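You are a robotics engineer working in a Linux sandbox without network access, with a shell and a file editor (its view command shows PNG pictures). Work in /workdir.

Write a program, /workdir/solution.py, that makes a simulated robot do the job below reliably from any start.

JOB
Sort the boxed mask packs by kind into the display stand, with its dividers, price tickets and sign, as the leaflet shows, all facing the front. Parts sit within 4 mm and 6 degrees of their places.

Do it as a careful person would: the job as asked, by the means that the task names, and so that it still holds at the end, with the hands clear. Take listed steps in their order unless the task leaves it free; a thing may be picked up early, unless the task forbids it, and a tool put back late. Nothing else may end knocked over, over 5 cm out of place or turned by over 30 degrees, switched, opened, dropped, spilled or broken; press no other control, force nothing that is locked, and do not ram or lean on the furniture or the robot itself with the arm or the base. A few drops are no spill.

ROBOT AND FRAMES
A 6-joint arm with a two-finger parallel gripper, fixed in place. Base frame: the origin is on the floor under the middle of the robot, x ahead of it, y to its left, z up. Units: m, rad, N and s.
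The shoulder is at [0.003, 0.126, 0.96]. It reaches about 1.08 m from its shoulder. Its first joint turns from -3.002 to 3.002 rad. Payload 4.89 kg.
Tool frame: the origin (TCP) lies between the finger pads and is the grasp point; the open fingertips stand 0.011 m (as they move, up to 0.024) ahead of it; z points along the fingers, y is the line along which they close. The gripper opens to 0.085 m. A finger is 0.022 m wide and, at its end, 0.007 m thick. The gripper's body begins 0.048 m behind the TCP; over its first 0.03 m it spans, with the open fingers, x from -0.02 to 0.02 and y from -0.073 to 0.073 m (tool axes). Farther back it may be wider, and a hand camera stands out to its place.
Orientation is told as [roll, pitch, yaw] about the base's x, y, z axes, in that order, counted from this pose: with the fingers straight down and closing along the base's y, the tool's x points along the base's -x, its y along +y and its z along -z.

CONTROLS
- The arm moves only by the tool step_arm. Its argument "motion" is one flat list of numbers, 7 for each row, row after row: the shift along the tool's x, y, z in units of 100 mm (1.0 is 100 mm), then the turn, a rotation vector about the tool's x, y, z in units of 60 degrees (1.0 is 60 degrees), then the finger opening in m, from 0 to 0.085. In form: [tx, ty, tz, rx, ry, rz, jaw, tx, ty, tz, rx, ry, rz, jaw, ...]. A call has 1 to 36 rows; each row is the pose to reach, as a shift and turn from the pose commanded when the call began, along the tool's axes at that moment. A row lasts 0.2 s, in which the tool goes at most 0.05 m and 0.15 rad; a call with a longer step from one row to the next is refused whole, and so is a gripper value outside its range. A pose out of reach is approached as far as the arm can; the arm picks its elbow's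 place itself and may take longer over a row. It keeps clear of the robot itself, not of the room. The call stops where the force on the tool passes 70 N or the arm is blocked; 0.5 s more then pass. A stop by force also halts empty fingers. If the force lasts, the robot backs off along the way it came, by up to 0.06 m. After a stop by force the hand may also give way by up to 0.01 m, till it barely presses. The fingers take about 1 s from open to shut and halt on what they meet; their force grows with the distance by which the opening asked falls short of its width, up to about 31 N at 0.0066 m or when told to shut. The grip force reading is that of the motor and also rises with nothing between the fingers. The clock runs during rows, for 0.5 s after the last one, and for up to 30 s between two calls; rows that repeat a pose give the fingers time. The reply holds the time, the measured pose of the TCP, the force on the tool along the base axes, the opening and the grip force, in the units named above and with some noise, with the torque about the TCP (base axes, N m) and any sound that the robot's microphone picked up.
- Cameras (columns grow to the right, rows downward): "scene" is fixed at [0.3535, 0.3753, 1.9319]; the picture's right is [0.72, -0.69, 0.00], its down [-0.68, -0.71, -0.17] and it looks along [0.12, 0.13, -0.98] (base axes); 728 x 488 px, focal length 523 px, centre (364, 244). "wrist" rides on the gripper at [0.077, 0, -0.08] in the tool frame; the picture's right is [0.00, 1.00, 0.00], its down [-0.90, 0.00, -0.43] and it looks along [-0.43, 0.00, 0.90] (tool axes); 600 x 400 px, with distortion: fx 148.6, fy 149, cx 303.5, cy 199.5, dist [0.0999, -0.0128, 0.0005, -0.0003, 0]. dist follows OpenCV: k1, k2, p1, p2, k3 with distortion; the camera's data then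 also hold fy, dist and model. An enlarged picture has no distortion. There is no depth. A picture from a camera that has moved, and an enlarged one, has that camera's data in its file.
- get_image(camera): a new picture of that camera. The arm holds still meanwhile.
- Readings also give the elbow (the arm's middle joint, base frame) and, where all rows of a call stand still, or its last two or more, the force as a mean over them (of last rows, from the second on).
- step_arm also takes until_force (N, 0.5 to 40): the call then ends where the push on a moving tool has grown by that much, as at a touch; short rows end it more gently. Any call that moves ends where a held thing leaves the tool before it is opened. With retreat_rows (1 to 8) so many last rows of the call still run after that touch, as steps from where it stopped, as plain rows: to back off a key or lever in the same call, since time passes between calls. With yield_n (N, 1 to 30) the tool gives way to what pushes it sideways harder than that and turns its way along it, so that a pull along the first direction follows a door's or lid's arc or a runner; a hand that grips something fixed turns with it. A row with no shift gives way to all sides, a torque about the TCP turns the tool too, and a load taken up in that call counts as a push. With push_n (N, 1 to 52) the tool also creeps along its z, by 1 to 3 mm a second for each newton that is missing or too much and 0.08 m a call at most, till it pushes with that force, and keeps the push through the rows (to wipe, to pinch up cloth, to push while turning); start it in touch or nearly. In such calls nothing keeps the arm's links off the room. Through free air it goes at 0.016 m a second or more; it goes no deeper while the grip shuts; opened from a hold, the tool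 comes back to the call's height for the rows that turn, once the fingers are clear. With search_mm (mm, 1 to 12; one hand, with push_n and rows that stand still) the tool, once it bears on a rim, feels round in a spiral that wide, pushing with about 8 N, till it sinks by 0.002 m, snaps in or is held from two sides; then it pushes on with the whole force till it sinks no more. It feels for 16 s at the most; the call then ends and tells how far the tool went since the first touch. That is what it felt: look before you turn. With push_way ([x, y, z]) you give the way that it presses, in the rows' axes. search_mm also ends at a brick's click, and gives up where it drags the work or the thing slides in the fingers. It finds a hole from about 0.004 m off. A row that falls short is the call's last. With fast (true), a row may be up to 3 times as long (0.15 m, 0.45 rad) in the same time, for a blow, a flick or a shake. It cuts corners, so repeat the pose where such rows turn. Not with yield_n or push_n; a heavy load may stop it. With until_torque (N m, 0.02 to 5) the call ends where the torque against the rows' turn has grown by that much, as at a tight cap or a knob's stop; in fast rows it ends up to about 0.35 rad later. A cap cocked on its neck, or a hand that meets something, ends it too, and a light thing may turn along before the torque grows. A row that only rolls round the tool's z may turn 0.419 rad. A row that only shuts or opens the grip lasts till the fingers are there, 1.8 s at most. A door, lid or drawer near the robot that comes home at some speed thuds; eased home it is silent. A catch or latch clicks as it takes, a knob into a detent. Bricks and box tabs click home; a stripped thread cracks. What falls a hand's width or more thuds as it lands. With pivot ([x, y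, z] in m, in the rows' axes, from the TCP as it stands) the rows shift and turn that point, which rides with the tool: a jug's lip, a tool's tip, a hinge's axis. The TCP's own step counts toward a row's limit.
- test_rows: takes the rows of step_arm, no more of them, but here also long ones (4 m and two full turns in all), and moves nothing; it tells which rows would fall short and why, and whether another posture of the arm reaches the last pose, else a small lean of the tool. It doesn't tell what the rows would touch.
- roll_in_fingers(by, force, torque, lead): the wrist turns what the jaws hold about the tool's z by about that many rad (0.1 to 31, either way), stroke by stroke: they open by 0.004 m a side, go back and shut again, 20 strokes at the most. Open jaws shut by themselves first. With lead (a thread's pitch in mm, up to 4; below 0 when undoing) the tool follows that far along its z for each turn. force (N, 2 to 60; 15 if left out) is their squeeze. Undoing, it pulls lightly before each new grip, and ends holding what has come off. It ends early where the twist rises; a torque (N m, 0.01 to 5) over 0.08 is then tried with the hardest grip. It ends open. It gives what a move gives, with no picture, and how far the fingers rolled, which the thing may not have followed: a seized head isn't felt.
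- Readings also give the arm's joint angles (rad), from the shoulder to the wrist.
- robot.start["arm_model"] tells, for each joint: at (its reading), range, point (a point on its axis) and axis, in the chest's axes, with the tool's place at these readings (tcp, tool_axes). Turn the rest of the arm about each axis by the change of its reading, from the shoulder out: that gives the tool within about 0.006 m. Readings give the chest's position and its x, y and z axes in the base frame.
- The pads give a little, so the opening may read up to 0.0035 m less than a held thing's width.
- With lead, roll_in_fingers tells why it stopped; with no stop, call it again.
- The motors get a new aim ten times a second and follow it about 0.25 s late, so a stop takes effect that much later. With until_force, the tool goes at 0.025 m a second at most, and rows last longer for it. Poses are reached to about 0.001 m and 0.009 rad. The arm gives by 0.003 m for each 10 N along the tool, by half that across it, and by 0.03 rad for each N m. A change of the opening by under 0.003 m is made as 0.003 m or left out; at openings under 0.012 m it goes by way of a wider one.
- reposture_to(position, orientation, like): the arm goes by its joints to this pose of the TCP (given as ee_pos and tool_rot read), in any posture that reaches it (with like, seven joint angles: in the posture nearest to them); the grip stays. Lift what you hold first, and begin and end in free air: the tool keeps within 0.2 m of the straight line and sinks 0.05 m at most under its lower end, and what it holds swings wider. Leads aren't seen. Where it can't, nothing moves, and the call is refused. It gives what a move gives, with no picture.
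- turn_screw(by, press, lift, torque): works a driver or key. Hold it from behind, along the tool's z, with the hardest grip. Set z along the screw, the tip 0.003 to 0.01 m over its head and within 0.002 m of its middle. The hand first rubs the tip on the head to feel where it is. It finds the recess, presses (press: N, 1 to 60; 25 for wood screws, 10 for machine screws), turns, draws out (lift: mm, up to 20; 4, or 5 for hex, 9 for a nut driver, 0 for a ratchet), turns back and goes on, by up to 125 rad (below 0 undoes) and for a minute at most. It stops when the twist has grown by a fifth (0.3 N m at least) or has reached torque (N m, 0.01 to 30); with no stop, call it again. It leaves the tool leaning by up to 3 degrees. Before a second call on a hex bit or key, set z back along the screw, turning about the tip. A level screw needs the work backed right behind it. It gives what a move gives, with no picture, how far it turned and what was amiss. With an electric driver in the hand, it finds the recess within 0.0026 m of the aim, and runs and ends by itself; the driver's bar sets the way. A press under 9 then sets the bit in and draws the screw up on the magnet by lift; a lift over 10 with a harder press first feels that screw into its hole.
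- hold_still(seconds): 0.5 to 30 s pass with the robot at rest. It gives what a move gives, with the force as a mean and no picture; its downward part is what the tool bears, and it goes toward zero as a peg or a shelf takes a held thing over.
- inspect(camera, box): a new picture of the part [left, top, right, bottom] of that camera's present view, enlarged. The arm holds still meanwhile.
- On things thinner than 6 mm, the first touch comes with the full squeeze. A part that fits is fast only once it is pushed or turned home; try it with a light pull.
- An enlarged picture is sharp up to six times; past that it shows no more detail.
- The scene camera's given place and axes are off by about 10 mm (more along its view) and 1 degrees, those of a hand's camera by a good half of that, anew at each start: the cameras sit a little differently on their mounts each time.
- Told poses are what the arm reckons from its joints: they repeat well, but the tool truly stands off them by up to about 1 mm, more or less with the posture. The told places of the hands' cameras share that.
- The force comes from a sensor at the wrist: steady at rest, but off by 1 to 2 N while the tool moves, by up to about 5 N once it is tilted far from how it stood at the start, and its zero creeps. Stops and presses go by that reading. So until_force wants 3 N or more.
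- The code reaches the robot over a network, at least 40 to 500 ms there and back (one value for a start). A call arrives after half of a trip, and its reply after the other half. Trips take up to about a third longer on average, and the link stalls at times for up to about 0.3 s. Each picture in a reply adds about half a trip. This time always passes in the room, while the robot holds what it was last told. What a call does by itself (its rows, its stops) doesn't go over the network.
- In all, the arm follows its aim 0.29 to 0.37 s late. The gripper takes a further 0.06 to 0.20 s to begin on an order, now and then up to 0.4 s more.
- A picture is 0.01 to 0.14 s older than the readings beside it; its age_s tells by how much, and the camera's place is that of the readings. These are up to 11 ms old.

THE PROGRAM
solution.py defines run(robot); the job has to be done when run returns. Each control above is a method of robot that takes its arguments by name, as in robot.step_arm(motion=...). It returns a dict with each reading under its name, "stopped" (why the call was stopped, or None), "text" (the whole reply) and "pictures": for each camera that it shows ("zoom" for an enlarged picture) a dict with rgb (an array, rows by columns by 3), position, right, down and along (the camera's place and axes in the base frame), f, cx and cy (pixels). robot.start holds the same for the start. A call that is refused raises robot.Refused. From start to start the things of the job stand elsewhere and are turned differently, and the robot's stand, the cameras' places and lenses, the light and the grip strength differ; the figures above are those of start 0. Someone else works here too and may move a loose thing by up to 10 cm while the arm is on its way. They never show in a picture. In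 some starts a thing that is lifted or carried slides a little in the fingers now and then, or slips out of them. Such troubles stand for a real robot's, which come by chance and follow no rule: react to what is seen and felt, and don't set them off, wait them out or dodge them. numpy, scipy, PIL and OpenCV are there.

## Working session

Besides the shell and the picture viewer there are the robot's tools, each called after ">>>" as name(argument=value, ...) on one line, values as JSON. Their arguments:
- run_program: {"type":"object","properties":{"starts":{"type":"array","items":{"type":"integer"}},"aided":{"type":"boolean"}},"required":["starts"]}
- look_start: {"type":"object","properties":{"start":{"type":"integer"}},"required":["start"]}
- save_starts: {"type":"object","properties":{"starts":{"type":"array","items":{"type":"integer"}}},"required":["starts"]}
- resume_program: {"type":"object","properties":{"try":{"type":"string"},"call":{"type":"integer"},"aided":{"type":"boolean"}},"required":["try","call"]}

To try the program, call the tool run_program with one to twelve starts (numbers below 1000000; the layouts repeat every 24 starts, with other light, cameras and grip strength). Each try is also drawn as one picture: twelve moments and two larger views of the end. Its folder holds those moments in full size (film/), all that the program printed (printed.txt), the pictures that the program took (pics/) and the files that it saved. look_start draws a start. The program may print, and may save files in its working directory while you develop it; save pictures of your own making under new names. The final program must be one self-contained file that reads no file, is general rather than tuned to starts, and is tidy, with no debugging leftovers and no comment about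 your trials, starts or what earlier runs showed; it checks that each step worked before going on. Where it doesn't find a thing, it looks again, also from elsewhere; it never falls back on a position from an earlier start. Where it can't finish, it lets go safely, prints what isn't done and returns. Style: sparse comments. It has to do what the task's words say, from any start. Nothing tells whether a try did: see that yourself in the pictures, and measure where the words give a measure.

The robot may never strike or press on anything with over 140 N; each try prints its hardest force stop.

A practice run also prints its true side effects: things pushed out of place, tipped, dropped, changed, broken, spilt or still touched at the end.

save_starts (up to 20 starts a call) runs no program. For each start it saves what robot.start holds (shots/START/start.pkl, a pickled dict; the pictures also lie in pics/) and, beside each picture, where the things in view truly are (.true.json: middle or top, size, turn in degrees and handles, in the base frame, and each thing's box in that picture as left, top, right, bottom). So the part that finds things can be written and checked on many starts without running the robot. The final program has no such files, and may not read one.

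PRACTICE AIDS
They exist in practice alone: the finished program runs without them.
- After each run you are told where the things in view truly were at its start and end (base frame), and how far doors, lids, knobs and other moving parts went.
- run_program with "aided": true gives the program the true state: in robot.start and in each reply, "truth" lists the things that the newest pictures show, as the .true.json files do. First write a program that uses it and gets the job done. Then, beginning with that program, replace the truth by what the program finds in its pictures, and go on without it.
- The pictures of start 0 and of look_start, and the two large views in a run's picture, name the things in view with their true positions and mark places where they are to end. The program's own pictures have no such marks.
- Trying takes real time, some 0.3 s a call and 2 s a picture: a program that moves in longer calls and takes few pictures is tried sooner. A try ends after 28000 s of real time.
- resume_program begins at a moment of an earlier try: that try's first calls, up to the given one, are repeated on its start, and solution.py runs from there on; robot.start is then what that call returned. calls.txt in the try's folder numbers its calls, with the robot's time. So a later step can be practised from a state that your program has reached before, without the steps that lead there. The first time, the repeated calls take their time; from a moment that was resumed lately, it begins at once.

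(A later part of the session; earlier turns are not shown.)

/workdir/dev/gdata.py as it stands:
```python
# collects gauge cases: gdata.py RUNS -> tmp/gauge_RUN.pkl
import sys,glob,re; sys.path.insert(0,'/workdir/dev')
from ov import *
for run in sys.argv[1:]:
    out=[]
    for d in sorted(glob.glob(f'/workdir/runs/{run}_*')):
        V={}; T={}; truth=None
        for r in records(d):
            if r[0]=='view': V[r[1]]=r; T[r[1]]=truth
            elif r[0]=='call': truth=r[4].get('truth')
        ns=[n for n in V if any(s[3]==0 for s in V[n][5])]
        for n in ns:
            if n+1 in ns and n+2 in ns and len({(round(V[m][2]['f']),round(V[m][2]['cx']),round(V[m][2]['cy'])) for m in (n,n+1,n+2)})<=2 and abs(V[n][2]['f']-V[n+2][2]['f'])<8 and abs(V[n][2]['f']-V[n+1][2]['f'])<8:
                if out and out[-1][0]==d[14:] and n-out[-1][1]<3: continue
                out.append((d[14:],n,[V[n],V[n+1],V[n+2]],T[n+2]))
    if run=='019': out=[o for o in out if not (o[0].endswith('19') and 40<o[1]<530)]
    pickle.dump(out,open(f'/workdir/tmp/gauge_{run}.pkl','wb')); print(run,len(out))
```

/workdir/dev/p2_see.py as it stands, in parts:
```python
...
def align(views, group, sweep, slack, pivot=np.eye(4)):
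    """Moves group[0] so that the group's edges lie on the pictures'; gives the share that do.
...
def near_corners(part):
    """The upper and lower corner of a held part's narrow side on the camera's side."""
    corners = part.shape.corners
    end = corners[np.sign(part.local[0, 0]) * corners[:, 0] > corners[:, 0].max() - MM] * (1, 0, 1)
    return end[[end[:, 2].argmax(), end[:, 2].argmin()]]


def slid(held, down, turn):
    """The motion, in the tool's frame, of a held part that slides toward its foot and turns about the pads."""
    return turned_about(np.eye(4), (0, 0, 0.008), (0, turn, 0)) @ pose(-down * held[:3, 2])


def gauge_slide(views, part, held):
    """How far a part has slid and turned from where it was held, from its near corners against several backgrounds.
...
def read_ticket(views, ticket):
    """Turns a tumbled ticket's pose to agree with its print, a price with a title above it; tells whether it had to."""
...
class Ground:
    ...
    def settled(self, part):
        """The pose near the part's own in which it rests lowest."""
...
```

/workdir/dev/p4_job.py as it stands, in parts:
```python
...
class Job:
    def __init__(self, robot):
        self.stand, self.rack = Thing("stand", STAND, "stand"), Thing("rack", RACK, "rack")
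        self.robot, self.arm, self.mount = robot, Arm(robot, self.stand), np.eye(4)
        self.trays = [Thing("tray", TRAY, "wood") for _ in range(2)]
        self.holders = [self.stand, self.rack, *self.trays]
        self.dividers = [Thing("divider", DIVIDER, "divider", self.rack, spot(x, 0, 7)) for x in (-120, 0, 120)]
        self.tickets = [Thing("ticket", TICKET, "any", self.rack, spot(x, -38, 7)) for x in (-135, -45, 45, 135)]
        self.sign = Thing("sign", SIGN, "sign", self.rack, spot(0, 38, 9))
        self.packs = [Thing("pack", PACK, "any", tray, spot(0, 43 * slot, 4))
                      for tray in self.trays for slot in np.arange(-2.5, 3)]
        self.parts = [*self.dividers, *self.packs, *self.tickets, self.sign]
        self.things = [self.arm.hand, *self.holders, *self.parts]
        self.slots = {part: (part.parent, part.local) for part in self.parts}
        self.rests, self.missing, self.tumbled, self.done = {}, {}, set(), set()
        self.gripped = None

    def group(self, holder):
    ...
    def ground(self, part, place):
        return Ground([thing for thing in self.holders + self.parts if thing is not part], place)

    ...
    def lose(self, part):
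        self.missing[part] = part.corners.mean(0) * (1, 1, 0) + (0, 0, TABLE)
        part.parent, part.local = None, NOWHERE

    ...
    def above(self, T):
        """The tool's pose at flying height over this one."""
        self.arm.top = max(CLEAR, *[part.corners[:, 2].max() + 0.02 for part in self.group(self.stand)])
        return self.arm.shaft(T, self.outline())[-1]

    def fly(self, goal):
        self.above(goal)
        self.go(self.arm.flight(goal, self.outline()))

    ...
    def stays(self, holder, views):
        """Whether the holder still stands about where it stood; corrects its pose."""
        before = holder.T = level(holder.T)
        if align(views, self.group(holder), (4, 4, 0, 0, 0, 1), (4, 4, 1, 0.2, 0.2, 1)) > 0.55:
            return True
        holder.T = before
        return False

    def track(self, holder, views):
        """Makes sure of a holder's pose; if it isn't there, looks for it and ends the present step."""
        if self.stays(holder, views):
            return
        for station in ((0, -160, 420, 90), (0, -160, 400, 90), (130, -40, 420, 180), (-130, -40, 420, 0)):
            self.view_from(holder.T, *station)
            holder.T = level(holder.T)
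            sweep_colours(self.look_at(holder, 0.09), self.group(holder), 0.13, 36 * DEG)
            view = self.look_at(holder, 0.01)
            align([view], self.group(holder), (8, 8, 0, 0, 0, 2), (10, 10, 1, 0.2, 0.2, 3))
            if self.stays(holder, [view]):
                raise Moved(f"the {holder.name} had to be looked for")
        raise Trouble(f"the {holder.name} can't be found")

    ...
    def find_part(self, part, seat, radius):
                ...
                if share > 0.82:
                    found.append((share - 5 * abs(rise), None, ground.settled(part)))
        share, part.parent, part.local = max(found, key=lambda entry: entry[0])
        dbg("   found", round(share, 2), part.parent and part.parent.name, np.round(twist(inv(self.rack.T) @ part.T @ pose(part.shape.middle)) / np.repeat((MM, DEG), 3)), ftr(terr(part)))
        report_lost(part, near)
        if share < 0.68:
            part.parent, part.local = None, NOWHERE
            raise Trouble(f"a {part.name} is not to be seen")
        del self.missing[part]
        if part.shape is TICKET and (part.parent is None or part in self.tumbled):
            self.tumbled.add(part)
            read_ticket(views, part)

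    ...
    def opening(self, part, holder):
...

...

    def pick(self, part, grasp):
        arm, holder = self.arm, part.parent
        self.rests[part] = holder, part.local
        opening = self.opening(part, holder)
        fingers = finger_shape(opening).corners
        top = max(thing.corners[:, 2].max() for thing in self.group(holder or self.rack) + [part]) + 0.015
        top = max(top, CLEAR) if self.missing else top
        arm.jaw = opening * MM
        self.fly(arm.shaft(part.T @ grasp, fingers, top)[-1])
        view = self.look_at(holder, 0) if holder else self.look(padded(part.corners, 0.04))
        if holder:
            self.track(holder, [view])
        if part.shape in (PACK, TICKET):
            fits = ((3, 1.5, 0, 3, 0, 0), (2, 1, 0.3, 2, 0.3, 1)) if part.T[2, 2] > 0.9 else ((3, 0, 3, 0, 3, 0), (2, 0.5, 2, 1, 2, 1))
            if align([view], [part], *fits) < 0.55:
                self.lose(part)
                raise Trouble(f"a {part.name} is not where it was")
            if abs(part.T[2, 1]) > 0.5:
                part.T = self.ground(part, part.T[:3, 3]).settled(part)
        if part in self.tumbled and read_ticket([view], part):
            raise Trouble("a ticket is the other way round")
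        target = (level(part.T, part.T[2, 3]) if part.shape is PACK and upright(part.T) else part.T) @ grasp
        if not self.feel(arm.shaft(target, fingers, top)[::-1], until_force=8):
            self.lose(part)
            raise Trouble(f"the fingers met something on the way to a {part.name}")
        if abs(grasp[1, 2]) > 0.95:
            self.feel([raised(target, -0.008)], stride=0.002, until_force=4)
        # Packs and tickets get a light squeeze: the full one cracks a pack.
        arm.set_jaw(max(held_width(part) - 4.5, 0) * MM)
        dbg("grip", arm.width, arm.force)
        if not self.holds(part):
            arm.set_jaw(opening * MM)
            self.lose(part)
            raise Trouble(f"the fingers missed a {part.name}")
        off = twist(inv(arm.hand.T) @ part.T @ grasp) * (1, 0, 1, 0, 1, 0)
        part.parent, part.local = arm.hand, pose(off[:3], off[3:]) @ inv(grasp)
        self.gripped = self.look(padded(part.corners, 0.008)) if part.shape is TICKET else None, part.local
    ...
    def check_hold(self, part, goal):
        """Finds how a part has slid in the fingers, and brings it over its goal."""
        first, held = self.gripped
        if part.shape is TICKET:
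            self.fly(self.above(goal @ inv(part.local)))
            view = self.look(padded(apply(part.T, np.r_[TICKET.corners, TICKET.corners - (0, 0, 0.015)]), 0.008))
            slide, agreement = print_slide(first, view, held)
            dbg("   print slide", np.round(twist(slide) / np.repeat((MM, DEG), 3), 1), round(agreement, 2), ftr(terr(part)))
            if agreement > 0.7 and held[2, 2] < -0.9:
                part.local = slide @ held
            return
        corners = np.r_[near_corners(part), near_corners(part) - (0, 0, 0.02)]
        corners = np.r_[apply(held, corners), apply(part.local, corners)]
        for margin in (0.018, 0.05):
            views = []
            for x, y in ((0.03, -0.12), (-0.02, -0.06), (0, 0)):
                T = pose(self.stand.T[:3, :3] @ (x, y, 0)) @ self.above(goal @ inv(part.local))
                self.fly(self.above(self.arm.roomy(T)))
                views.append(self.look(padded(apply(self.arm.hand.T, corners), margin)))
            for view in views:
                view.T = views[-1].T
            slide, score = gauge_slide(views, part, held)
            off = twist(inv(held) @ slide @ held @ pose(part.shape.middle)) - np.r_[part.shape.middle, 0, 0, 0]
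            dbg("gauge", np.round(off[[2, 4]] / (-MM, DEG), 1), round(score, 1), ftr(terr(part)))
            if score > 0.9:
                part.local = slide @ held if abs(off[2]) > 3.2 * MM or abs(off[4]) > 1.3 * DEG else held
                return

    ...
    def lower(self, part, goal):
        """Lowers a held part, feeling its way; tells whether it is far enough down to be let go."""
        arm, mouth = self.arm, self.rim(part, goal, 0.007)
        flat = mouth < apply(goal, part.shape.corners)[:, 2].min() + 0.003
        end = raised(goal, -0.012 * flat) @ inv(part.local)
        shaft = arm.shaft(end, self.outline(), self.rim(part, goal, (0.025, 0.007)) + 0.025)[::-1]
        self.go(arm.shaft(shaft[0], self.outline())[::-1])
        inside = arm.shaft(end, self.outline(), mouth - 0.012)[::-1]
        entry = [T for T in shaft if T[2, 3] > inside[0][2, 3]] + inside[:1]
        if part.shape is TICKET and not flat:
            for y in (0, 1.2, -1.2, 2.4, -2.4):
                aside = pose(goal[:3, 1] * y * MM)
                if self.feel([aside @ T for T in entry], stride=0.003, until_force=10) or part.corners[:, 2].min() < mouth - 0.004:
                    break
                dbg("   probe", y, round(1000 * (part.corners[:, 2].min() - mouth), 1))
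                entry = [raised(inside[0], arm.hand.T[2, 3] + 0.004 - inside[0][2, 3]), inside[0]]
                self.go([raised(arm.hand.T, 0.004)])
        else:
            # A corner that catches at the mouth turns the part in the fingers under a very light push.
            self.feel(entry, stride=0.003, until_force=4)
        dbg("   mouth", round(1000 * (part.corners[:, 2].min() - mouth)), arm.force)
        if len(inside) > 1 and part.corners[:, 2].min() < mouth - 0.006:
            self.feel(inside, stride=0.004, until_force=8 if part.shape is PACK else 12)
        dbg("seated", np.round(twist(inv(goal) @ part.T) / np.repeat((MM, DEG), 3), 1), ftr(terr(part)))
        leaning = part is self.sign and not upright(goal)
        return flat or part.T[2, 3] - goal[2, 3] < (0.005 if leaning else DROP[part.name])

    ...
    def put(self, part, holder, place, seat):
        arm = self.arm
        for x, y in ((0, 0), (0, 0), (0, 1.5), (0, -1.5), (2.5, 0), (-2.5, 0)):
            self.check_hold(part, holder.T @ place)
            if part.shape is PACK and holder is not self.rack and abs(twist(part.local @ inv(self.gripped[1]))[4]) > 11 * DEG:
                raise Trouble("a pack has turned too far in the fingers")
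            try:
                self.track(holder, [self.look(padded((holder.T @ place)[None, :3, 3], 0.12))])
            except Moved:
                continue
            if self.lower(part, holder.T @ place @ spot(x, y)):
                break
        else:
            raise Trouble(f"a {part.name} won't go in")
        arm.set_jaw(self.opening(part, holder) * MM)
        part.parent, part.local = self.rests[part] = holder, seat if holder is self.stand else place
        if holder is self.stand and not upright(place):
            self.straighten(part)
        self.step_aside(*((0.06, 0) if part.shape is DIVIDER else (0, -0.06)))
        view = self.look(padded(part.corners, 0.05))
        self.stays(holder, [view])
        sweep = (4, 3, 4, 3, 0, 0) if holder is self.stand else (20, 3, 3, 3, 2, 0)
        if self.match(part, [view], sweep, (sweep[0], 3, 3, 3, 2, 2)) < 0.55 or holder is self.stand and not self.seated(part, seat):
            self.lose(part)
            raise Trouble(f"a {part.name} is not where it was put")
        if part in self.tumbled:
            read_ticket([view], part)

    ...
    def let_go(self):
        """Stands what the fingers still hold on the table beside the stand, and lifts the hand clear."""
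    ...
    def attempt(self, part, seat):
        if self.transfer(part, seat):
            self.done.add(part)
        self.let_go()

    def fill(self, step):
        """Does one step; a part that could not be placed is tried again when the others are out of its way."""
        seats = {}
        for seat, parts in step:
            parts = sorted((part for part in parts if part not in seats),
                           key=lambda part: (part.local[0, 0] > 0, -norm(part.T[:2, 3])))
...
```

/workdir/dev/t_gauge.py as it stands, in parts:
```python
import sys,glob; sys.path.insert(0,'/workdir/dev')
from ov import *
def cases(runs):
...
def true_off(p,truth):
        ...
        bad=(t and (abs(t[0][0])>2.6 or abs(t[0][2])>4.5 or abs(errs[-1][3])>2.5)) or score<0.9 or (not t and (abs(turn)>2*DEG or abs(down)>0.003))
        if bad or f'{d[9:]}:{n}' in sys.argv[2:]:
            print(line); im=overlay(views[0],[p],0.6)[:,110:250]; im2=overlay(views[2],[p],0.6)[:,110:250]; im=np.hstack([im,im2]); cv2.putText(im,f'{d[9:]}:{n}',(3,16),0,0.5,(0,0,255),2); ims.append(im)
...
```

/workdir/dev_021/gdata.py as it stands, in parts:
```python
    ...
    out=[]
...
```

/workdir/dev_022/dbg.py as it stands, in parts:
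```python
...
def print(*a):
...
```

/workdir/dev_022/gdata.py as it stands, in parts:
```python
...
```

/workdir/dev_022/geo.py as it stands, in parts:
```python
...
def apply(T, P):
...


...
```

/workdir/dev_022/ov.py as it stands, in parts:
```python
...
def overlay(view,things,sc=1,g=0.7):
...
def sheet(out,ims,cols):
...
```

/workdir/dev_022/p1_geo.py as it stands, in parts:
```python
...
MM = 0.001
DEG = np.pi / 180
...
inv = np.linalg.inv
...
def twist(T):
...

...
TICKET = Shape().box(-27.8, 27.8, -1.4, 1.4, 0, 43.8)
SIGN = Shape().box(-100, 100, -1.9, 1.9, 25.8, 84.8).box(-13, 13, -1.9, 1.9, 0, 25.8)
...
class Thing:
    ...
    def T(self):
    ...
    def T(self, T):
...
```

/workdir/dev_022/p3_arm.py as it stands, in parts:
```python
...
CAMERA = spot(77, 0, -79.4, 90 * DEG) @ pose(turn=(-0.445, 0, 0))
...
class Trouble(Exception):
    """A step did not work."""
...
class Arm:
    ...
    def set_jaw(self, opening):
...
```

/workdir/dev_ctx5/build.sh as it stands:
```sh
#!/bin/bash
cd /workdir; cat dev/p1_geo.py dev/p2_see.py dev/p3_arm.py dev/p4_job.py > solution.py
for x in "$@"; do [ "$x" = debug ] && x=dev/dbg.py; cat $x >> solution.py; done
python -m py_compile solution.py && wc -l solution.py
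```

View /workdir/tmp/a.png

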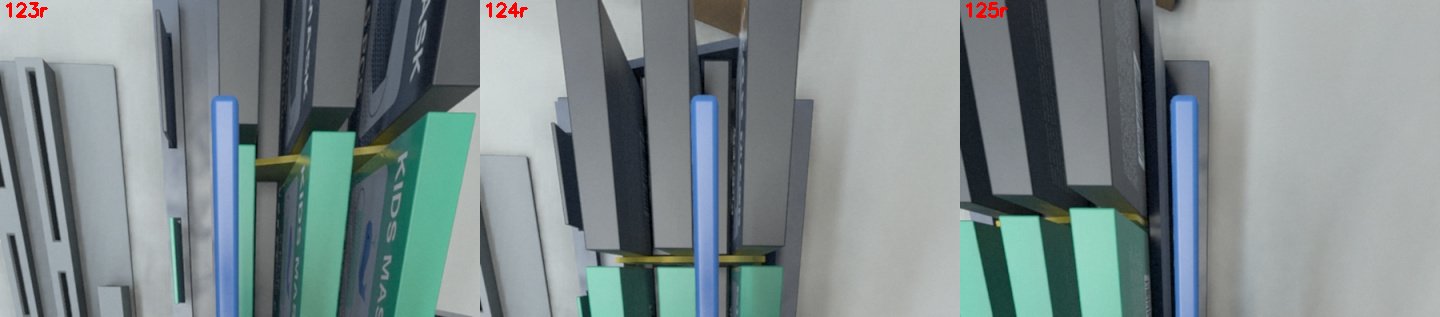

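```bash
cd /workdir; ls tmp/gauge_*; python dev/gdata.py 023; cat > dev/t_sign.py <<'EOF'
import sys; sys.path.insert(0,'/workdir/dev')
from t_gauge import *
ims=[]
for d,n,views,p,truth in cases(sys.argv[1].split(',')):
    if p.shape is not SIGN: continue
    t0=true_off(p,truth); L=p.local; s,score=gauge_slide(views,p,L)
    turn=twist(s)[4]; down=-twist(inv(L)@inv(slid(L,0,turn))@s@L)[2]
    print(f'{d} v{n} g{L[0,2]:.2f} pos {np.round(apply(L,p.shape.middle)/MM)} down {down*1000:.1f} turn {turn/DEG:.1f} s {score:.2f}', t0 and (np.round(t0[0],1),t0[1]), round(views[0].f))
    im=overlay(views[2],[p],0.6)[:,130:230].copy(); cv2.putText(im,f'{d[9:]}:{n}',(3,16),0,0.5,(0,0,255),2); ims.append(im)
sheet('/workdir/tmp/a.png',ims[:48],16)
EOF
python dev/t_sign.py 018,019,021,022,023
```

```text
tmp/gauge_018.pkl
tmp/gauge_019.pkl
tmp/gauge_021.pkl
tmp/gauge_022.pkl
023 162
019_start16 v272 g-0.00 pos [-45.   0.  36.] down 22.0 turn 19.2 s 2.04 (array([-11.1,   0.3,   4.5]), 17) 544
019_start18 v130 g-0.00 pos [-45.   0.  36.] down 4.0 turn 4.9 s 2.81 (array([ 4.4, -0.3, -8.7]), 5) 534
019_start19 v665 g-0.00 pos [-44.   0.  36.] down -2.0 turn 0.3 s 3.88 (array([ 1. ,  0.1, -1.5]), 0) 530
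019_start5 v143 g0.00 pos [-45.   0.  36.] down -2.0 turn 0.1 s 3.60 (array([ 1.6,  0.4, -1.1]), 0) 530
021_start26 v123 g0.00 pos [-46.   0.  36.] down -1.5 turn 0.4 s 4.21 (array([-1. ,  0.3, -0.6]), 0) 534
021_start27 v123 g-0.00 pos [-45.   0.  36.] down -2.0 turn 0.4 s 3.89 (array([ 1.2, -0.5, -1. ]), 1) 534
021_start28 v123 g0.00 pos [-45.   0.  36.] down -0.5 turn 0.6 s 3.80 (array([ 1.8, -0.6, -0.3]), 0) 530
021_start29 v123 g-0.00 pos [-45.   0.  36.] down -0.5 turn 0.5 s 4.16 (array([ 0.9, -0.4, -0.9]), 0) 539
021_start30 v123 g0.00 pos [-45.   0.  36.] down 2.0 turn -0.2 s 3.87 (array([ 0.2,  0.4, -0.2]), 1) 534
021_start32 v147 g-0.01 pos [-45.   0.  37.] down -2.0 turn 0.2 s 4.15 (array([ 0.6, -0.2, -0.8]), 0) 534
021_start33 v129 g-0.00 pos [-45.   0.  36.] down -1.5 turn 0.2 s 3.98 (array([-0.8, -0.4, -0.5]), 2) 530
021_start45 v132 g0.00 pos [-45.   0.  36.] down -2.0 turn 0.5 s 3.86 (array([ 1.2, -0.8, -0.1]), 3) 539
022_start34 v141 g-0.00 pos [-45.   0.  36.] down -0.0 turn 0.3 s 2.90 (array([0.4, 0.5, 0.1]), 0) 539
022_start35 v147 g0.00 pos [-45.   0.  36.] down -2.0 turn 0.2 s 3.77 (array([-0.7,  0. , -1.1]), 2) 534
022_start37 v150 g-0.01 pos [-44.   0.  37.] down -1.5 turn 0.3 s 3.20 (array([ 0.1, -1.3, -0.4]), 1) 530
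022_start38 v147 g0.01 pos [-45.   0.  36.] down -2.0 turn 0.4 s 3.90 (array([ 0.1,  0.7, -0.4]), 0) 535
022_start39 v134 g-0.43 pos [-44.   0.  61.] down 0.0 turn -0.2 s 3.36 (array([ 1.4,  0.8, -0.7]), 3) 381
022_start41 v153 g-0.30 pos [-46.   0.  52.] down 0.0 turn 0.5 s 3.31 (array([ 0. ,  0.9, -0.2]), 3) 409
022_start46 v172 g0.29 pos [-41.   0.  25.] down 2.0 turn 0.0 s 2.27 (array([ 0.8, -0.7, -0.3]), 9) 582
023_start51 v127 g-0.00 pos [ 0.  0. 35.] down -0.5 turn 0.1 s 2.81 (array([-1.7, -0.9, -0.1]), 0) 489
023_start57 v139 g-0.00 pos [-0.  0. 35.] down 27.0 turn -0.2 s 1.16 (array([-1.3,  0.8, -0.1]), 1) 487
023_start61 v123 g-0.00 pos [ 0.  0. 36.] down -2.0 turn 0.7 s 2.49 (array([ 0.6,  0.5, -0.9]), 2) 489
023_start63 v131 g-0.57 pos [17. -0. 30.] down 3.5 turn -2.2 s 2.17 (array([0.5, 0.6, 0.3]), 2) 201
023_start65 v141 g-0.57 pos [17. -0. 31.] down 1.5 turn 1.3 s 3.32 (array([ 0.8, -1.1,  1.1]), 1) 201
023_start66 v123 g-0.00 pos [ 0.  0. 36.] down 1.0 turn 0.0 s 2.80 (array([0.9, 0.3, 0.3]), 3) 492
023_start68 v123 g-0.43 pos [13. -0. 33.] down -2.0 turn 0.4 s 3.79 (array([ 0.7,  0.8, -0.3]), 3) 247
023_start70 v139 g-0.57 pos [18. -0. 30.] down 5.5 turn -0.2 s 3.08 (array([-0.5,  0.9, -2.8]), 8) 201
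023_start71 v123 g0.01 pos [ 0.  0. 36.] down 17.0 turn 22.1 s 3.15 (array([-1.7,  0.4, -0.7]), 1) 492
023_start72 v123 g-0.44 pos [14. -0. 32.] down -2.0 turn 0.5 s 3.98 (array([-1.1, -0.2,  0. ]), 10) 236
```

View /workdir/tmp/a.png

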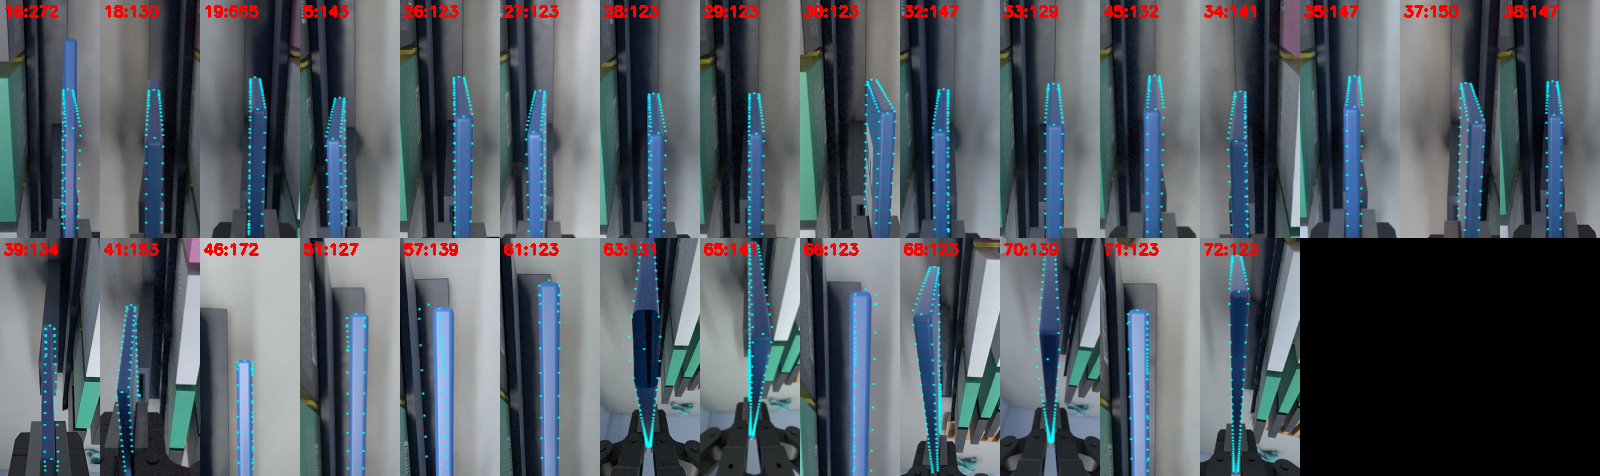

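```bash
cd /workdir; cat > dev/t_apart.py <<'EOF'
import sys; sys.path.insert(0,'/workdir/dev')
from t_gauge import *
import collections
cnt=collections.Counter()
for d,n,views,p,truth in cases(sys.argv[1].split(',')):
    if p.shape is TICKET or d=='022_start48' and n>58 and n<400: continue
    L=p.local; eye=apply(inv(p.parent.T),views[0].T[:3,3]); c=apply(L,near_corners(p))
    top,foot=np.arctan2((c-eye)[:,0],(c-eye)[:,2]); px=(foot-top)*views[0].f
    cnt[p.name,px>16]+=1
    if px>30: continue
    t0=true_off(p,truth); s,score=gauge_slide(views,p,L)
    turn=twist(s)[4]; down=-twist(inv(L)@inv(slid(L,0,turn))@s@L)[2]
    print(f'{d} v{n} {p.paint} px {px:.0f} g{L[0,2]:.2f} down {down*1000:.1f} turn {turn/DEG:.1f} s {score:.2f}', t0 and (np.round(t0[0],1).tolist(),t0[1]))
print(cnt)
EOF
python dev/t_apart.py 021,022,023; python dev/t_gauge.py 023
```

```text
021_start26 v49 kids px 26 g0.15 down -2.0 turn 0.1 s 2.66 ([-0.5, 0.7, -0.2], 0)
022_start39 v37 cloth px -195 g0.68 down 0.5 turn 0.0 s 2.82 ([0.2, 1.4, 0.1], 0)
022_start41 v55 kids px -131 g0.44 down 3.0 turn 0.3 s 1.61 ([0.8, 0.5, -3.8], 2)
022_start41 v59 kids px -149 g0.51 down 0.0 turn -0.1 s 2.79 ([-4.3, 0.5, -3.0], 3)
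022_start41 v63 kids px -150 g0.51 down 6.5 turn -0.2 s 2.67 ([-1.7, 1.0, -10.9], 0)
022_start41 v66 kids px -178 g0.64 down -0.0 turn 0.0 s 1.98 ([-12.4, -0.8, -8.0], 9)
022_start46 v172 sign px -42 g0.29 down 2.0 turn 0.0 s 2.27 ([0.8, -0.7, -0.3], 9)
022_start48 v37 cloth px -105 g0.44 down -0.5 turn -0.2 s 2.24 ([0.2, -0.4, 0.7], 2)
023_start51 v127 sign px -60 g-0.00 down -0.5 turn 0.1 s 2.81 ([-1.7, -0.9, -0.1], 0)
023_start57 v139 sign px -65 g-0.00 down 27.0 turn -0.2 s 1.16 ([-1.3, 0.8, -0.1], 1)
023_start61 v123 sign px -73 g-0.00 down -2.0 turn 0.7 s 2.49 ([0.6, 0.5, -0.9], 2)
023_start63 v45 cloth px -189 g0.68 down 0.5 turn 0.1 s 1.96 ([-0.3, 0.3, -0.2], 1)
023_start65 v55 kids px -61 g0.43 down -1.0 turn 0.0 s 3.27 ([-0.5, -1.2, 0.1], 0)
023_start66 v123 sign px -74 g-0.00 down 1.0 turn 0.0 s 2.80 ([0.9, 0.3, 0.3], 3)
023_start71 v123 sign px -63 g0.01 down 17.0 turn 22.1 s 3.15 ([-1.7, 0.4, -0.7], 1)
023_start72 v37 cloth px -115 g0.44 down -0.5 turn -0.5 s 2.21 ([-1.1, -0.6, 0.6], 2)
Counter({('pack', np.True_): 301, ('divider', np.True_): 84, ('sign', np.True_): 19, ('pack', np.False_): 9, ('sign', np.False_): 6})
23_51 v95 pink g0.0 down 7.0 turn 0.2 s 3.60
23_57 v65 kids g0.1 down 5.0 turn 0.3 s 2.75 err [-1.3  0.3  4.7 -0.5] was [-1.6 -0.3] 0
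23_57 v139 sign g-0.0 down 27.0 turn -0.2 s 1.16 err [-1.3  0.8 26.9  0.7] was [-1.3 -0.1] 1
23_70 v73 pale g-0.0 down 5.5 turn 0.1 s 2.74
23_71 v91 pink g0.0 down 5.5 turn 0.2 s 3.55
23_71 v123 sign g0.0 down 17.0 turn 22.1 s 3.15 err [  9.3   0.4  17.7 -21.5] was [-1.7 -0.7] 1
162 113 112 [-0.   0.1 -0.1 -0.1] [1.  0.8 2.8 0.5] [ 2.4  1.6 26.9  1.9]
```

```bash
cd /workdir; sed -n 288,335p runs/023_start70/dbg.txt | cut -c1-170; echo; grep -n -B4 -A9 "not where it was" runs/023_start65/dbg.txt | cut -c1-170 | head -60
```

```text
   colour ticket pink 0.98
   off [ 0.3 -0.6  1.9  1.5 -0.3 -0.3]
   off [ 0.3 -0.6  1.9  1.5 -0.3 -0.3]
=== sign sign stand [  0.  83. 180.] grasp [-0.56  0.   -0.83] 0.8
   [v122 align rack2 f=252] 0.91 d=0.0 -0.8 -0.3 -0.2 0.2 -0.0
grip 0.0039 [ 0.   0.2 -0.2]
   <call 381 t=874.3 F=[0.3, 0.9, -1.0] stopped in row 5: the held thing left the tool; the commanded pose is now the measured one
a sign slipped out of the fingers
   [v125 align rack2 f=341] 0.92 d=-0.2 0.3 0.9 0.3 -0.0 0.0
   [v125 align sign24 f=341] 0.92 d=0.5 0.9 -1.0 0.2 0.4 -0.1 TRUE-EST -0.0 1.0 -0.5 0.3 tilt 0/0.6
   colour sign sign 0.85
   found 0.97 rack [ 1. 39. 50.  0.  0. -0.]  TRUE-EST -0.0 1.0 -0.5 0.3 tilt 0/0.6
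LOST mask sign stand frame [  -8. -158.   49.] from drop [-1.  2. 51.] yaw 5 tilt 0
=== sign sign stand [  0.  83. 180.] grasp [-0.56  0.   -0.83] 0.8
   [v126 align rack2 f=248] 0.32 d=-0.4 -0.6 -0.2 -0.1 0.2 -0.1
   [v127 sweep_colours rack2 f=356] 0.24 d=4.2 -0.3 0.0 0.0 0.0 0.7
   [v128 align rack2 f=574] 0.91 d=-3.8 0.0 1.0 0.5 0.0 -0.7
   [v128 align rack2 f=574] 0.91 d=0.0 -0.0 1.1 0.5 0.0 0.0
the rack had to be looked for
=== sign sign stand [  0.  83. 180.] grasp [-0.56  0.   -0.83] 0.8
   [v129 align rack2 f=254] 0.30 d=-1.0 -0.0 -0.3 -0.1 0.3 -0.1
   [v130 sweep_colours rack2 f=356] 0.24 d=-0.0 0.0 0.0 0.0 0.0 0.7
   [v131 align rack2 f=574] 0.90 d=-0.3 0.2 1.0 0.5 -0.0 -0.8
   [v131 align rack2 f=574] 0.90 d=-0.0 0.0 1.0 0.5 -0.0 -0.0
the rack had to be looked for
=== sign sign stand [  0.  83. 180.] grasp [-0.56  0.   -0.83] 0.8
   [v132 align rack2 f=254] 0.42 d=-0.8 -0.2 -0.2 -0.1 0.3 -0.1
   [v133 sweep_colours rack2 f=356] 0.24 d=-0.0 0.0 0.0 0.0 0.0 0.7
   [v134 align rack2 f=569] 0.89 d=0.1 -0.2 1.2 0.5 -0.0 -0.6
   [v134 align rack2 f=569] 0.90 d=-0.0 -0.0 1.2 0.5 -0.0 0.0
the rack had to be looked for
=== sign sign stand [  0.  83. 180.] grasp [-0.56  0.   -0.83] 0.8
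   [v135 align rack2 f=254] 0.30 d=-0.6 0.1 -0.1 -0.1 0.3 -0.1
   [v136 sweep_colours rack2 f=356] 0.24 d=-0.0 0.0 0.0 0.0 0.0 -0.0
   [v137 align rack2 f=574] 0.90 d=-0.2 0.2 1.2 0.5 -0.0 -0.1
   [v137 align rack2 f=574] 0.90 d=-0.0 0.0 1.2 0.5 -0.0 -0.0
the rack had to be looked for
=== sign sign stand [  0.  83. 180.] grasp [-0.56  0.   -0.83] 0.8
   [v138 align rack2 f=252] 0.86 d=-0.7 -0.5 -0.5 -0.1 0.1 0.0
grip 0.0039 [ 0.4  0.  -0.1]
   HELD t=974.9 w=0.0039 z=0.211  TRUE-EST 0.3 1.7 -3.7 -0.1 tilt 8/7.8
   HELD t=979.6 w=0.0039 z=0.211  TRUE-EST -0.1 1.5 -3.3 -0.3 tilt 8/8.1
gauge [5.5 0.2] 3.1  TRUE-EST -0.5 0.9 -2.8 -0.2 tilt 8/8.1
   [v142 align stand1 f=249] 0.81 d=0.7 0.7 -0.2 0.1 -0.1 -0.2 TRUE-EST -0.4 1.8 0.2 0.1 tilt 0/0.1
   mouth -10 [ 1.1  0.4 -0.4]
seated [-0.2 -0.1  0.   0.1 -0.2  0. ]  TRUE-EST 0.2 0.5 1.9 0.0 tilt 6/6.2
   HELD t=987.8 w=0.0159 z=0.180  TRUE-EST 0.2 3.0 -14.5 0.0 tilt 1/6.2
   [v143 align stand1 f=252] 0.86 d=0.6 -0.3 0.3 0.1 -0.1 -0.0 TRUE-EST -1.0 2.1 -0.3 0.1 tilt 0/0.1

148-   off [-1.  -0.3  1.5  0.4 -0.3  0.4]
149-=== pack kids stand [-51.  41.  52.] grasp [-0.15  0.   -0.99] 1.0
150-   [v66 align tray4 f=246] 0.95 d=-0.3 0.1 -0.2 0.0 -0.1 -0.0
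151-   [v66 align pack16 f=246] 0.37 d=0.8 0.0 0.1 -0.0 0.1 0.1
152:a pack is not where it was
153-   [v69 align tray4 f=298] 0.89 d=0.2 -0.4 -0.4 -0.0 -0.0 -0.0
154-   [v69 align pack16 f=298] 0.91 d=0.9 0.6 0.2 0.3 -0.4 0.1
155-   colour pack kids 0.97
156-   found 0.96 tray [302. 100.  70.   0.  -0. -12.] 
157-=== pack kids stand [-51.  41.  52.] grasp [-0.15  0.   -0.99] 1.0
158-   [v70 align tray4 f=251] 0.95 d=-0.2 0.3 -0.1 0.0 -0.0 -0.0
159-   [v70 align pack16 f=251] 0.37 d=0.5 -0.4 0.1 -0.2 0.1 -0.1
160:a pack is not where it was
161-   [v73 align tray4 f=297] 0.88 d=0.2 -0.2 -0.2 0.0 -0.0 0.0
162-   [v73 align pack16 f=297] 0.91 d=0.4 -0.0 0.2 -0.0 -0.1 0.0
163-   colour pack kids 0.97
164-   found 0.96 tray [303. 100.  70.   0.  -0. -12.] 
165-=== pack kids stand [-51.  41.  52.] grasp [-0.15  0.   -0.99] 1.0
166-   [v74 align tray4 f=251] 0.94 d=-0.1 0.5 -0.2 0.0 -0.0 -0.0
167-   [v74 align pack16 f=251] 0.52 d=0.2 -0.4 0.1 -0.2 0.1 -0.1
168:a pack is not where it was
169-   [v77 align tray4 f=297] 0.88 d=0.1 -0.3 -0.2 0.0 -0.1 0.0
170-   [v77 align pack16 f=297] 0.90 d=-1.4 -0.1 -0.4 -0.0 0.5 0.1
171-   colour pack kids 0.96
172-   found 0.95 tray [302. 101.  70.   0.   0. -12.] 
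173-=== pack kids stand [-51.  41.  52.] grasp [-0.15  0.   -0.99] 1.0
174-   [v78 align tray4 f=249] 0.97 d=-0.2 0.1 -0.2 0.0 -0.0 -0.0
175-   [v78 align pack16 f=249] 1.00 d=0.6 -0.4 0.2 -0.2 -0.0 -0.2
176-grip 0.0176 [ 0.4 -0.4 -0.5]
177-gauge [ 0.5 -0. ] 2.1  TRUE-EST 0.3 -51.8 -175.9 0.3 tilt 0/7.0
```

```bash
cd /workdir; python dev/ov.py 023_start70 tmp/a.png 2 1.2 122 126 129 138; python dev/ov.py 023_start65 tmp/b.png 2 1.2 66 78
```

```text
(no output)
```

View /workdir/tmp/a.png

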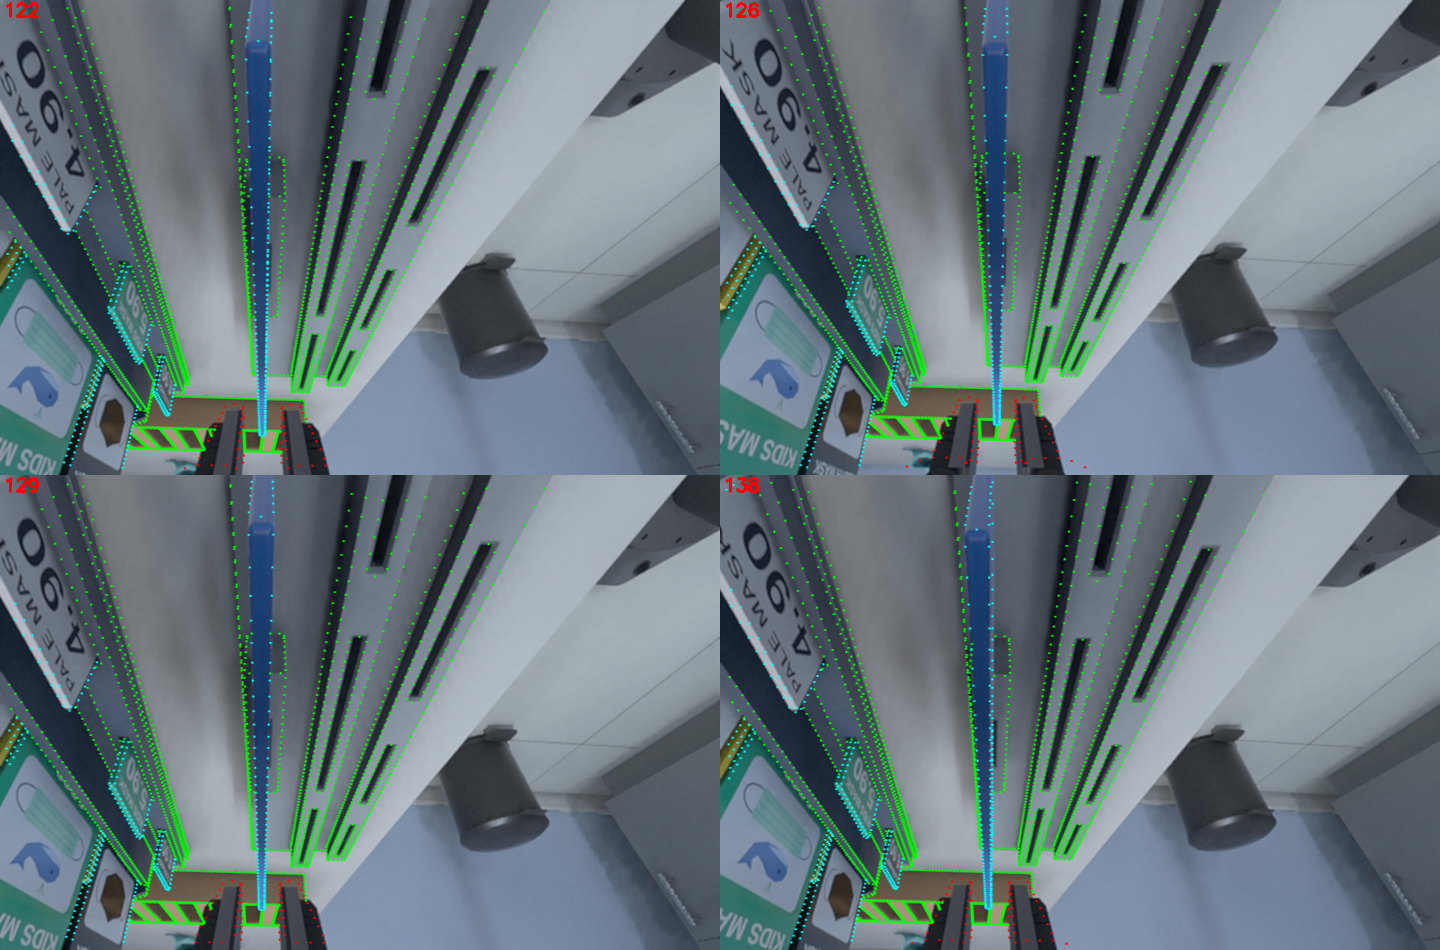

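View /workdir/tmp/b.png

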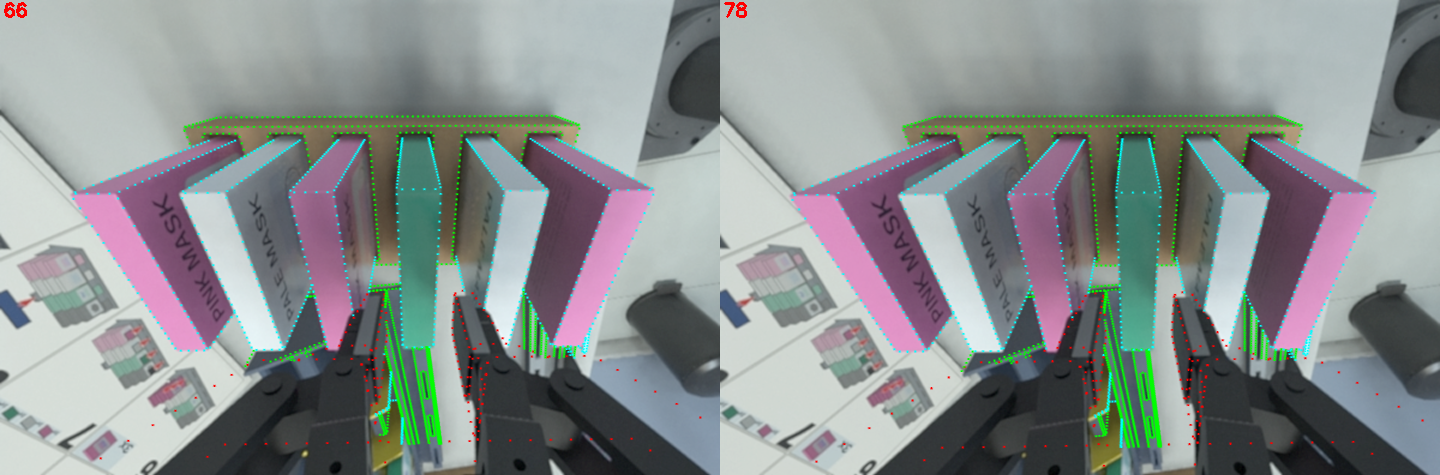

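```bash
cd /workdir; ls runs/023_start71 runs/020_start24; cat dev/build.sh; cat dev/p0* 2>/dev/null | head -5; ls dev; cat runs/020_start24/printed.txt | tail -5; awk 'length>120{print FILENAME": "FNR": "length}' dev/p[1-4]*.py | wc -l
```

```text
runs/020_start24:
calls.txt
film
film.png
pics
printed.txt
solution.py

runs/023_start71:
calls.txt
dbg.txt
film
film.png
log.pkl
pics
printed.txt
solution.py
#!/bin/bash
cd /workdir; cat dev/p1_geo.py dev/p2_see.py dev/p3_arm.py dev/p4_job.py > solution.py
[ $# = 0 ] && sed -i -E '/^ *(dbg|report_lost)\(/d' solution.py
for x in "$@"; do [ "$x" = debug ] && x=dev/dbg.py; cat $x >> solution.py; done
python -m py_compile solution.py && wc -l solution.py
build.sh
calls.py
carries.py
clean_020.py
dbg.py
events.py
fitmodel.py
gdata.py
geo.py
gstat.py
gviews.py
held.py
layouts.pkl
moved.py
odd.py
old
outs.py
ov.py
p1_geo.py
p2_see.py
p3_arm.py
p4_job.py
pics.py
q.npy
short.py
slides.py
slips.py
t_apart.py
t_face.py
t_flat.py
t_gauge.py
t_hold.py
t_lying.py
t_paint.py
t_plan.py
t_prof.py
t_scene.py
t_sees.py
t_sign.py
t_why.py
tick.py
wob.py
x_drop.py
x_grip.py
x_reach.py
a ticket slipped out of the fingers
17
```

```bash
cd /workdir; cp -r dev dev_023; rm -rf dev_023/old; python - <<'EOF'
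import re
p='dev/p4_job.py'; s=open(p).read()
def rep(a,b):
    global s
    assert s.count(a)==1,(s.count(a),a)
    s=s.replace(a,b)
rep('''        self.rests, self.missing, self.tumbled, self.done = {}, {}, set(), set()
        self.gripped = None
''','''        self.rests, self.missing, self.gripped = {}, {}, None
        self.just_found, self.tumbled, self.done = set(), set(), set()
''')
rep('''        if self.stays(holder, views):
            return
        for station''','''        if self.stays(holder, views) or holder in self.just_found:
            return
        for station''')
rep('''            if self.stays(holder, [view]):
                raise Moved''','''            if self.stays(holder, [view]):
                self.just_found.add(holder)
                raise Moved''')
rep('''        del self.missing[part]
''','''        del self.missing[part]
        self.just_found.add(part)
''')
rep('''            fits = ((3, 1.5, 0, 3, 0, 0), (2, 1, 0.3, 2, 0.3, 1)) if part.T[2, 2] > 0.9 else ((3, 0, 3, 0, 3, 0), (2, 0.5, 2, 1, 2, 1))
            if align([view], [part], *fits) < 0.55:
                self.lose(part)
                raise Trouble(f"a {part.name} is not where it was")
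            if abs(part.T[2, 1]) > 0.5:
                part.T = self.ground(part, part.T[:3, 3]).settled(part)
        if part in self.tumbled and read_ticket([view], part):
            raise Trouble("a ticket is the other way round")
''','''            self.confirm(part, view)
        self.just_found.clear()
''')
rep('''    def pick(self, part, grasp):
''','''    def confirm(self, part, view):
        """Makes sure, just before it is taken, of how a part stands or lies."""
        before, standing = part.local, part.T[2, 2] > 0.9
        sweep = (3, 1.5, 0, 3, 0, 0) if standing else (3, 0, 3, 0, 3, 0)
        if align([view], [part], sweep, (2, 1, 0.3, 2, 0.3, 1) if standing else (2, 0.5, 2, 1, 2, 1)) < 0.55:
            part.local = before
            if part not in self.just_found:
                self.lose(part)
                raise Trouble(f"a {part.name} is not where it was")
        if abs(part.T[2, 1]) > 0.5:
            part.T = self.ground(part, part.T[:3, 3]).settled(part)
        if part in self.tumbled and read_ticket([view], part):
            raise Trouble("a ticket is the other way round")

    def pick(self, part, grasp):
''')
rep('''        # Packs and tickets get a light squeeze: the full one cracks a pack.
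''','''        # No more than a light squeeze, to spare the packs.
''')
rep('''            # A corner that catches at the mouth turns the part in the fingers under a very light push.
''','''            # So light a push that a corner that catches can't turn the part in the fingers.
''')
rep('''            return
        corners = np.r_[near_corners(part), near_corners(part) - (0, 0, 0.02)]
''','''            return
        if part is self.sign and abs(apply(inv(held) @ CAMERA, self.mount[:3, 3])[0]) < 0.103:
            # With its narrow side out of sight, a slide of the sign can only be felt as it is lowered.
            self.fly(self.above(goal @ inv(held)))
            return
        corners = np.r_[near_corners(part), near_corners(part) - (0, 0, 0.02)]
''')
rep('''        arm.set_jaw(self.opening(part, holder) * MM)
        part.parent, part.local = self.rests[part]''','''        self.just_found.clear()
        arm.set_jaw(self.opening(part, holder) * MM)
        part.parent, part.local = self.rests[part]''')
rep('''            self.done.add(part)
        self.let_go()
''','''            self.done.add(part)
        for _ in range(3):
            try:
                return self.let_go()
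            except (Trouble, self.robot.Refused) as trouble:
                print(trouble)
        raise Trouble("the hand can't be got clear")
''')
open(p,'w').write(s)
EOF
cat > tmp/t.py <<'EOF'
import sys; sys.path.insert(0,'/workdir/dev')
from t_gauge import *
for d,n,views,p,truth in cases(['022','023']):
    if p.shape is not SIGN: continue
    L=p.local; eye=apply(inv(p.parent.T),views[0].T[:3,3]); c=apply(L,near_corners(p))
    top,foot=np.arctan2((c-eye)[:,0],(c-eye)[:,2]); px=(foot-top)*views[0].f
    print(d,round(px),np.round(apply(inv(L),eye)/MM), np.round(c[0]/MM))
EOF
python tmp/t.py; awk 'length>120{print FILENAME":"FNR": "$0}' dev/p[1-4]*.py | grep -v "dbg("
```

```text
022_start34 79 [123.  -2. 153.] [55. -0. -6.]
022_start35 47 [-116.   -0.  163.] [55.  0. -6.]
022_start37 61 [119.   6. 157.] [55. -0. -6.]
022_start38 53 [-119.   -1.  164.] [55.  0. -6.]
022_start39 216 [164.   1. 107.] [ 28.  -0. -21.]
022_start41 140 [154.  -8. 138.] [ 37.  -0. -18.]
022_start46 -42 [-82.   2. 178.] [67.  0. 14.]
023_start51 -60 [-77.  -1. 163.] [100.   0.  -7.]
023_start57 -65 [-78.   4. 156.] [100.   0.  -7.]
023_start61 -73 [-74.   0. 157.] [100.   0.  -6.]
023_start63 125 [110.  -1.  95.] [ 75.  -0. -61.]
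023_start65 95 [115.   3. 104.] [ 76.  -0. -61.]
023_start66 -74 [-76.  -2. 154.] [100.   0.  -7.]
023_start68 47 [111.  -5. 119.] [ 85.  -0. -48.]
023_start70 131 [115.  -1.  98.] [ 76.  -0. -61.]
023_start71 -63 [-78.   2. 157.] [100.   0.  -6.]
023_start72 32 [107.   1. 119.] [ 85.  -0. -49.]
dev/p2_see.py:269:     middle = np.stack([eye[0] + depth * np.tan(angles), np.interp(depth + eye[2], *corners.T[:0:-1]), eye[2] + depth], 1)
dev/p2_see.py:283:         before, after, inside = [np.interp(at, angles, clutter) for at in (creases - 7 * pixel, creases + 7 * pixel, ends - 10 * pixel)]
dev/p2_see.py:284:         scores.append(2 * np.interp(ends, angles, edge, 0, 0) - inside + apart * (np.interp(creases, angles, edge, 0, 0) + after - before))
dev/p2_see.py:466:             score += (edge * likeness(inside, mean, (0.25, 0.15, 0.15))).mean(1) * likeness(mean, part.colour, (1.2, 0.4, 0.4))[:, 0]
dev/p4_job.py:34:         yield spot(0, -side * (2.5 + 11 * abs(lean)), z) @ pose(turn=(side * np.pi / 2 + lean, 0, 0)) @ spot(yaw=heading)
dev/p4_job.py:49:         tips = [spot(0.9 * width * aside * np.sin(tilt), 0, top - 12) @ pose(turn=(0, tilt, 0)) @ spot(0, 0, -19, np.arccos(side))
dev/p4_job.py:223:         """Fits a part's pose to the pictures; gives the share of its outline that shows, or 0 if the colour is wrong."""
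dev/p4_job.py:310:                 if all(part.shape.gap(apply(inv(holder.T @ place), apply(o.T, o.shape.points))) > 0.005 for o in others)]
dev/p4_job.py:434:                 if self.feel([aside @ T for T in entry], stride=0.003, until_force=10) or part.corners[:, 2].min() < mouth - 0.004:
dev/p4_job.py:462:             if part.shape is PACK and holder is not self.rack and abs(twist(part.local @ inv(self.gripped[1]))[4]) > 11 * DEG:
dev/p4_job.py:481:         if self.match(part, [view], sweep, (sweep[0], 3, 3, 3, 2, 2)) < 0.55 or holder is self.stand and not self.seated(part, seat):
dev/p4_job.py:491:         self.put(part, self.rack, min(ways, key=lambda way: abs(self.arm.roll(self.rack.T @ way @ inv(part.local)))), seat)
dev/p4_job.py:546:             goal = min((place @ spot(z=-5, yaw=yaw) @ inv(part.local) for yaw in (0, np.pi)), key=lambda T: abs(arm.roll(T)))
```

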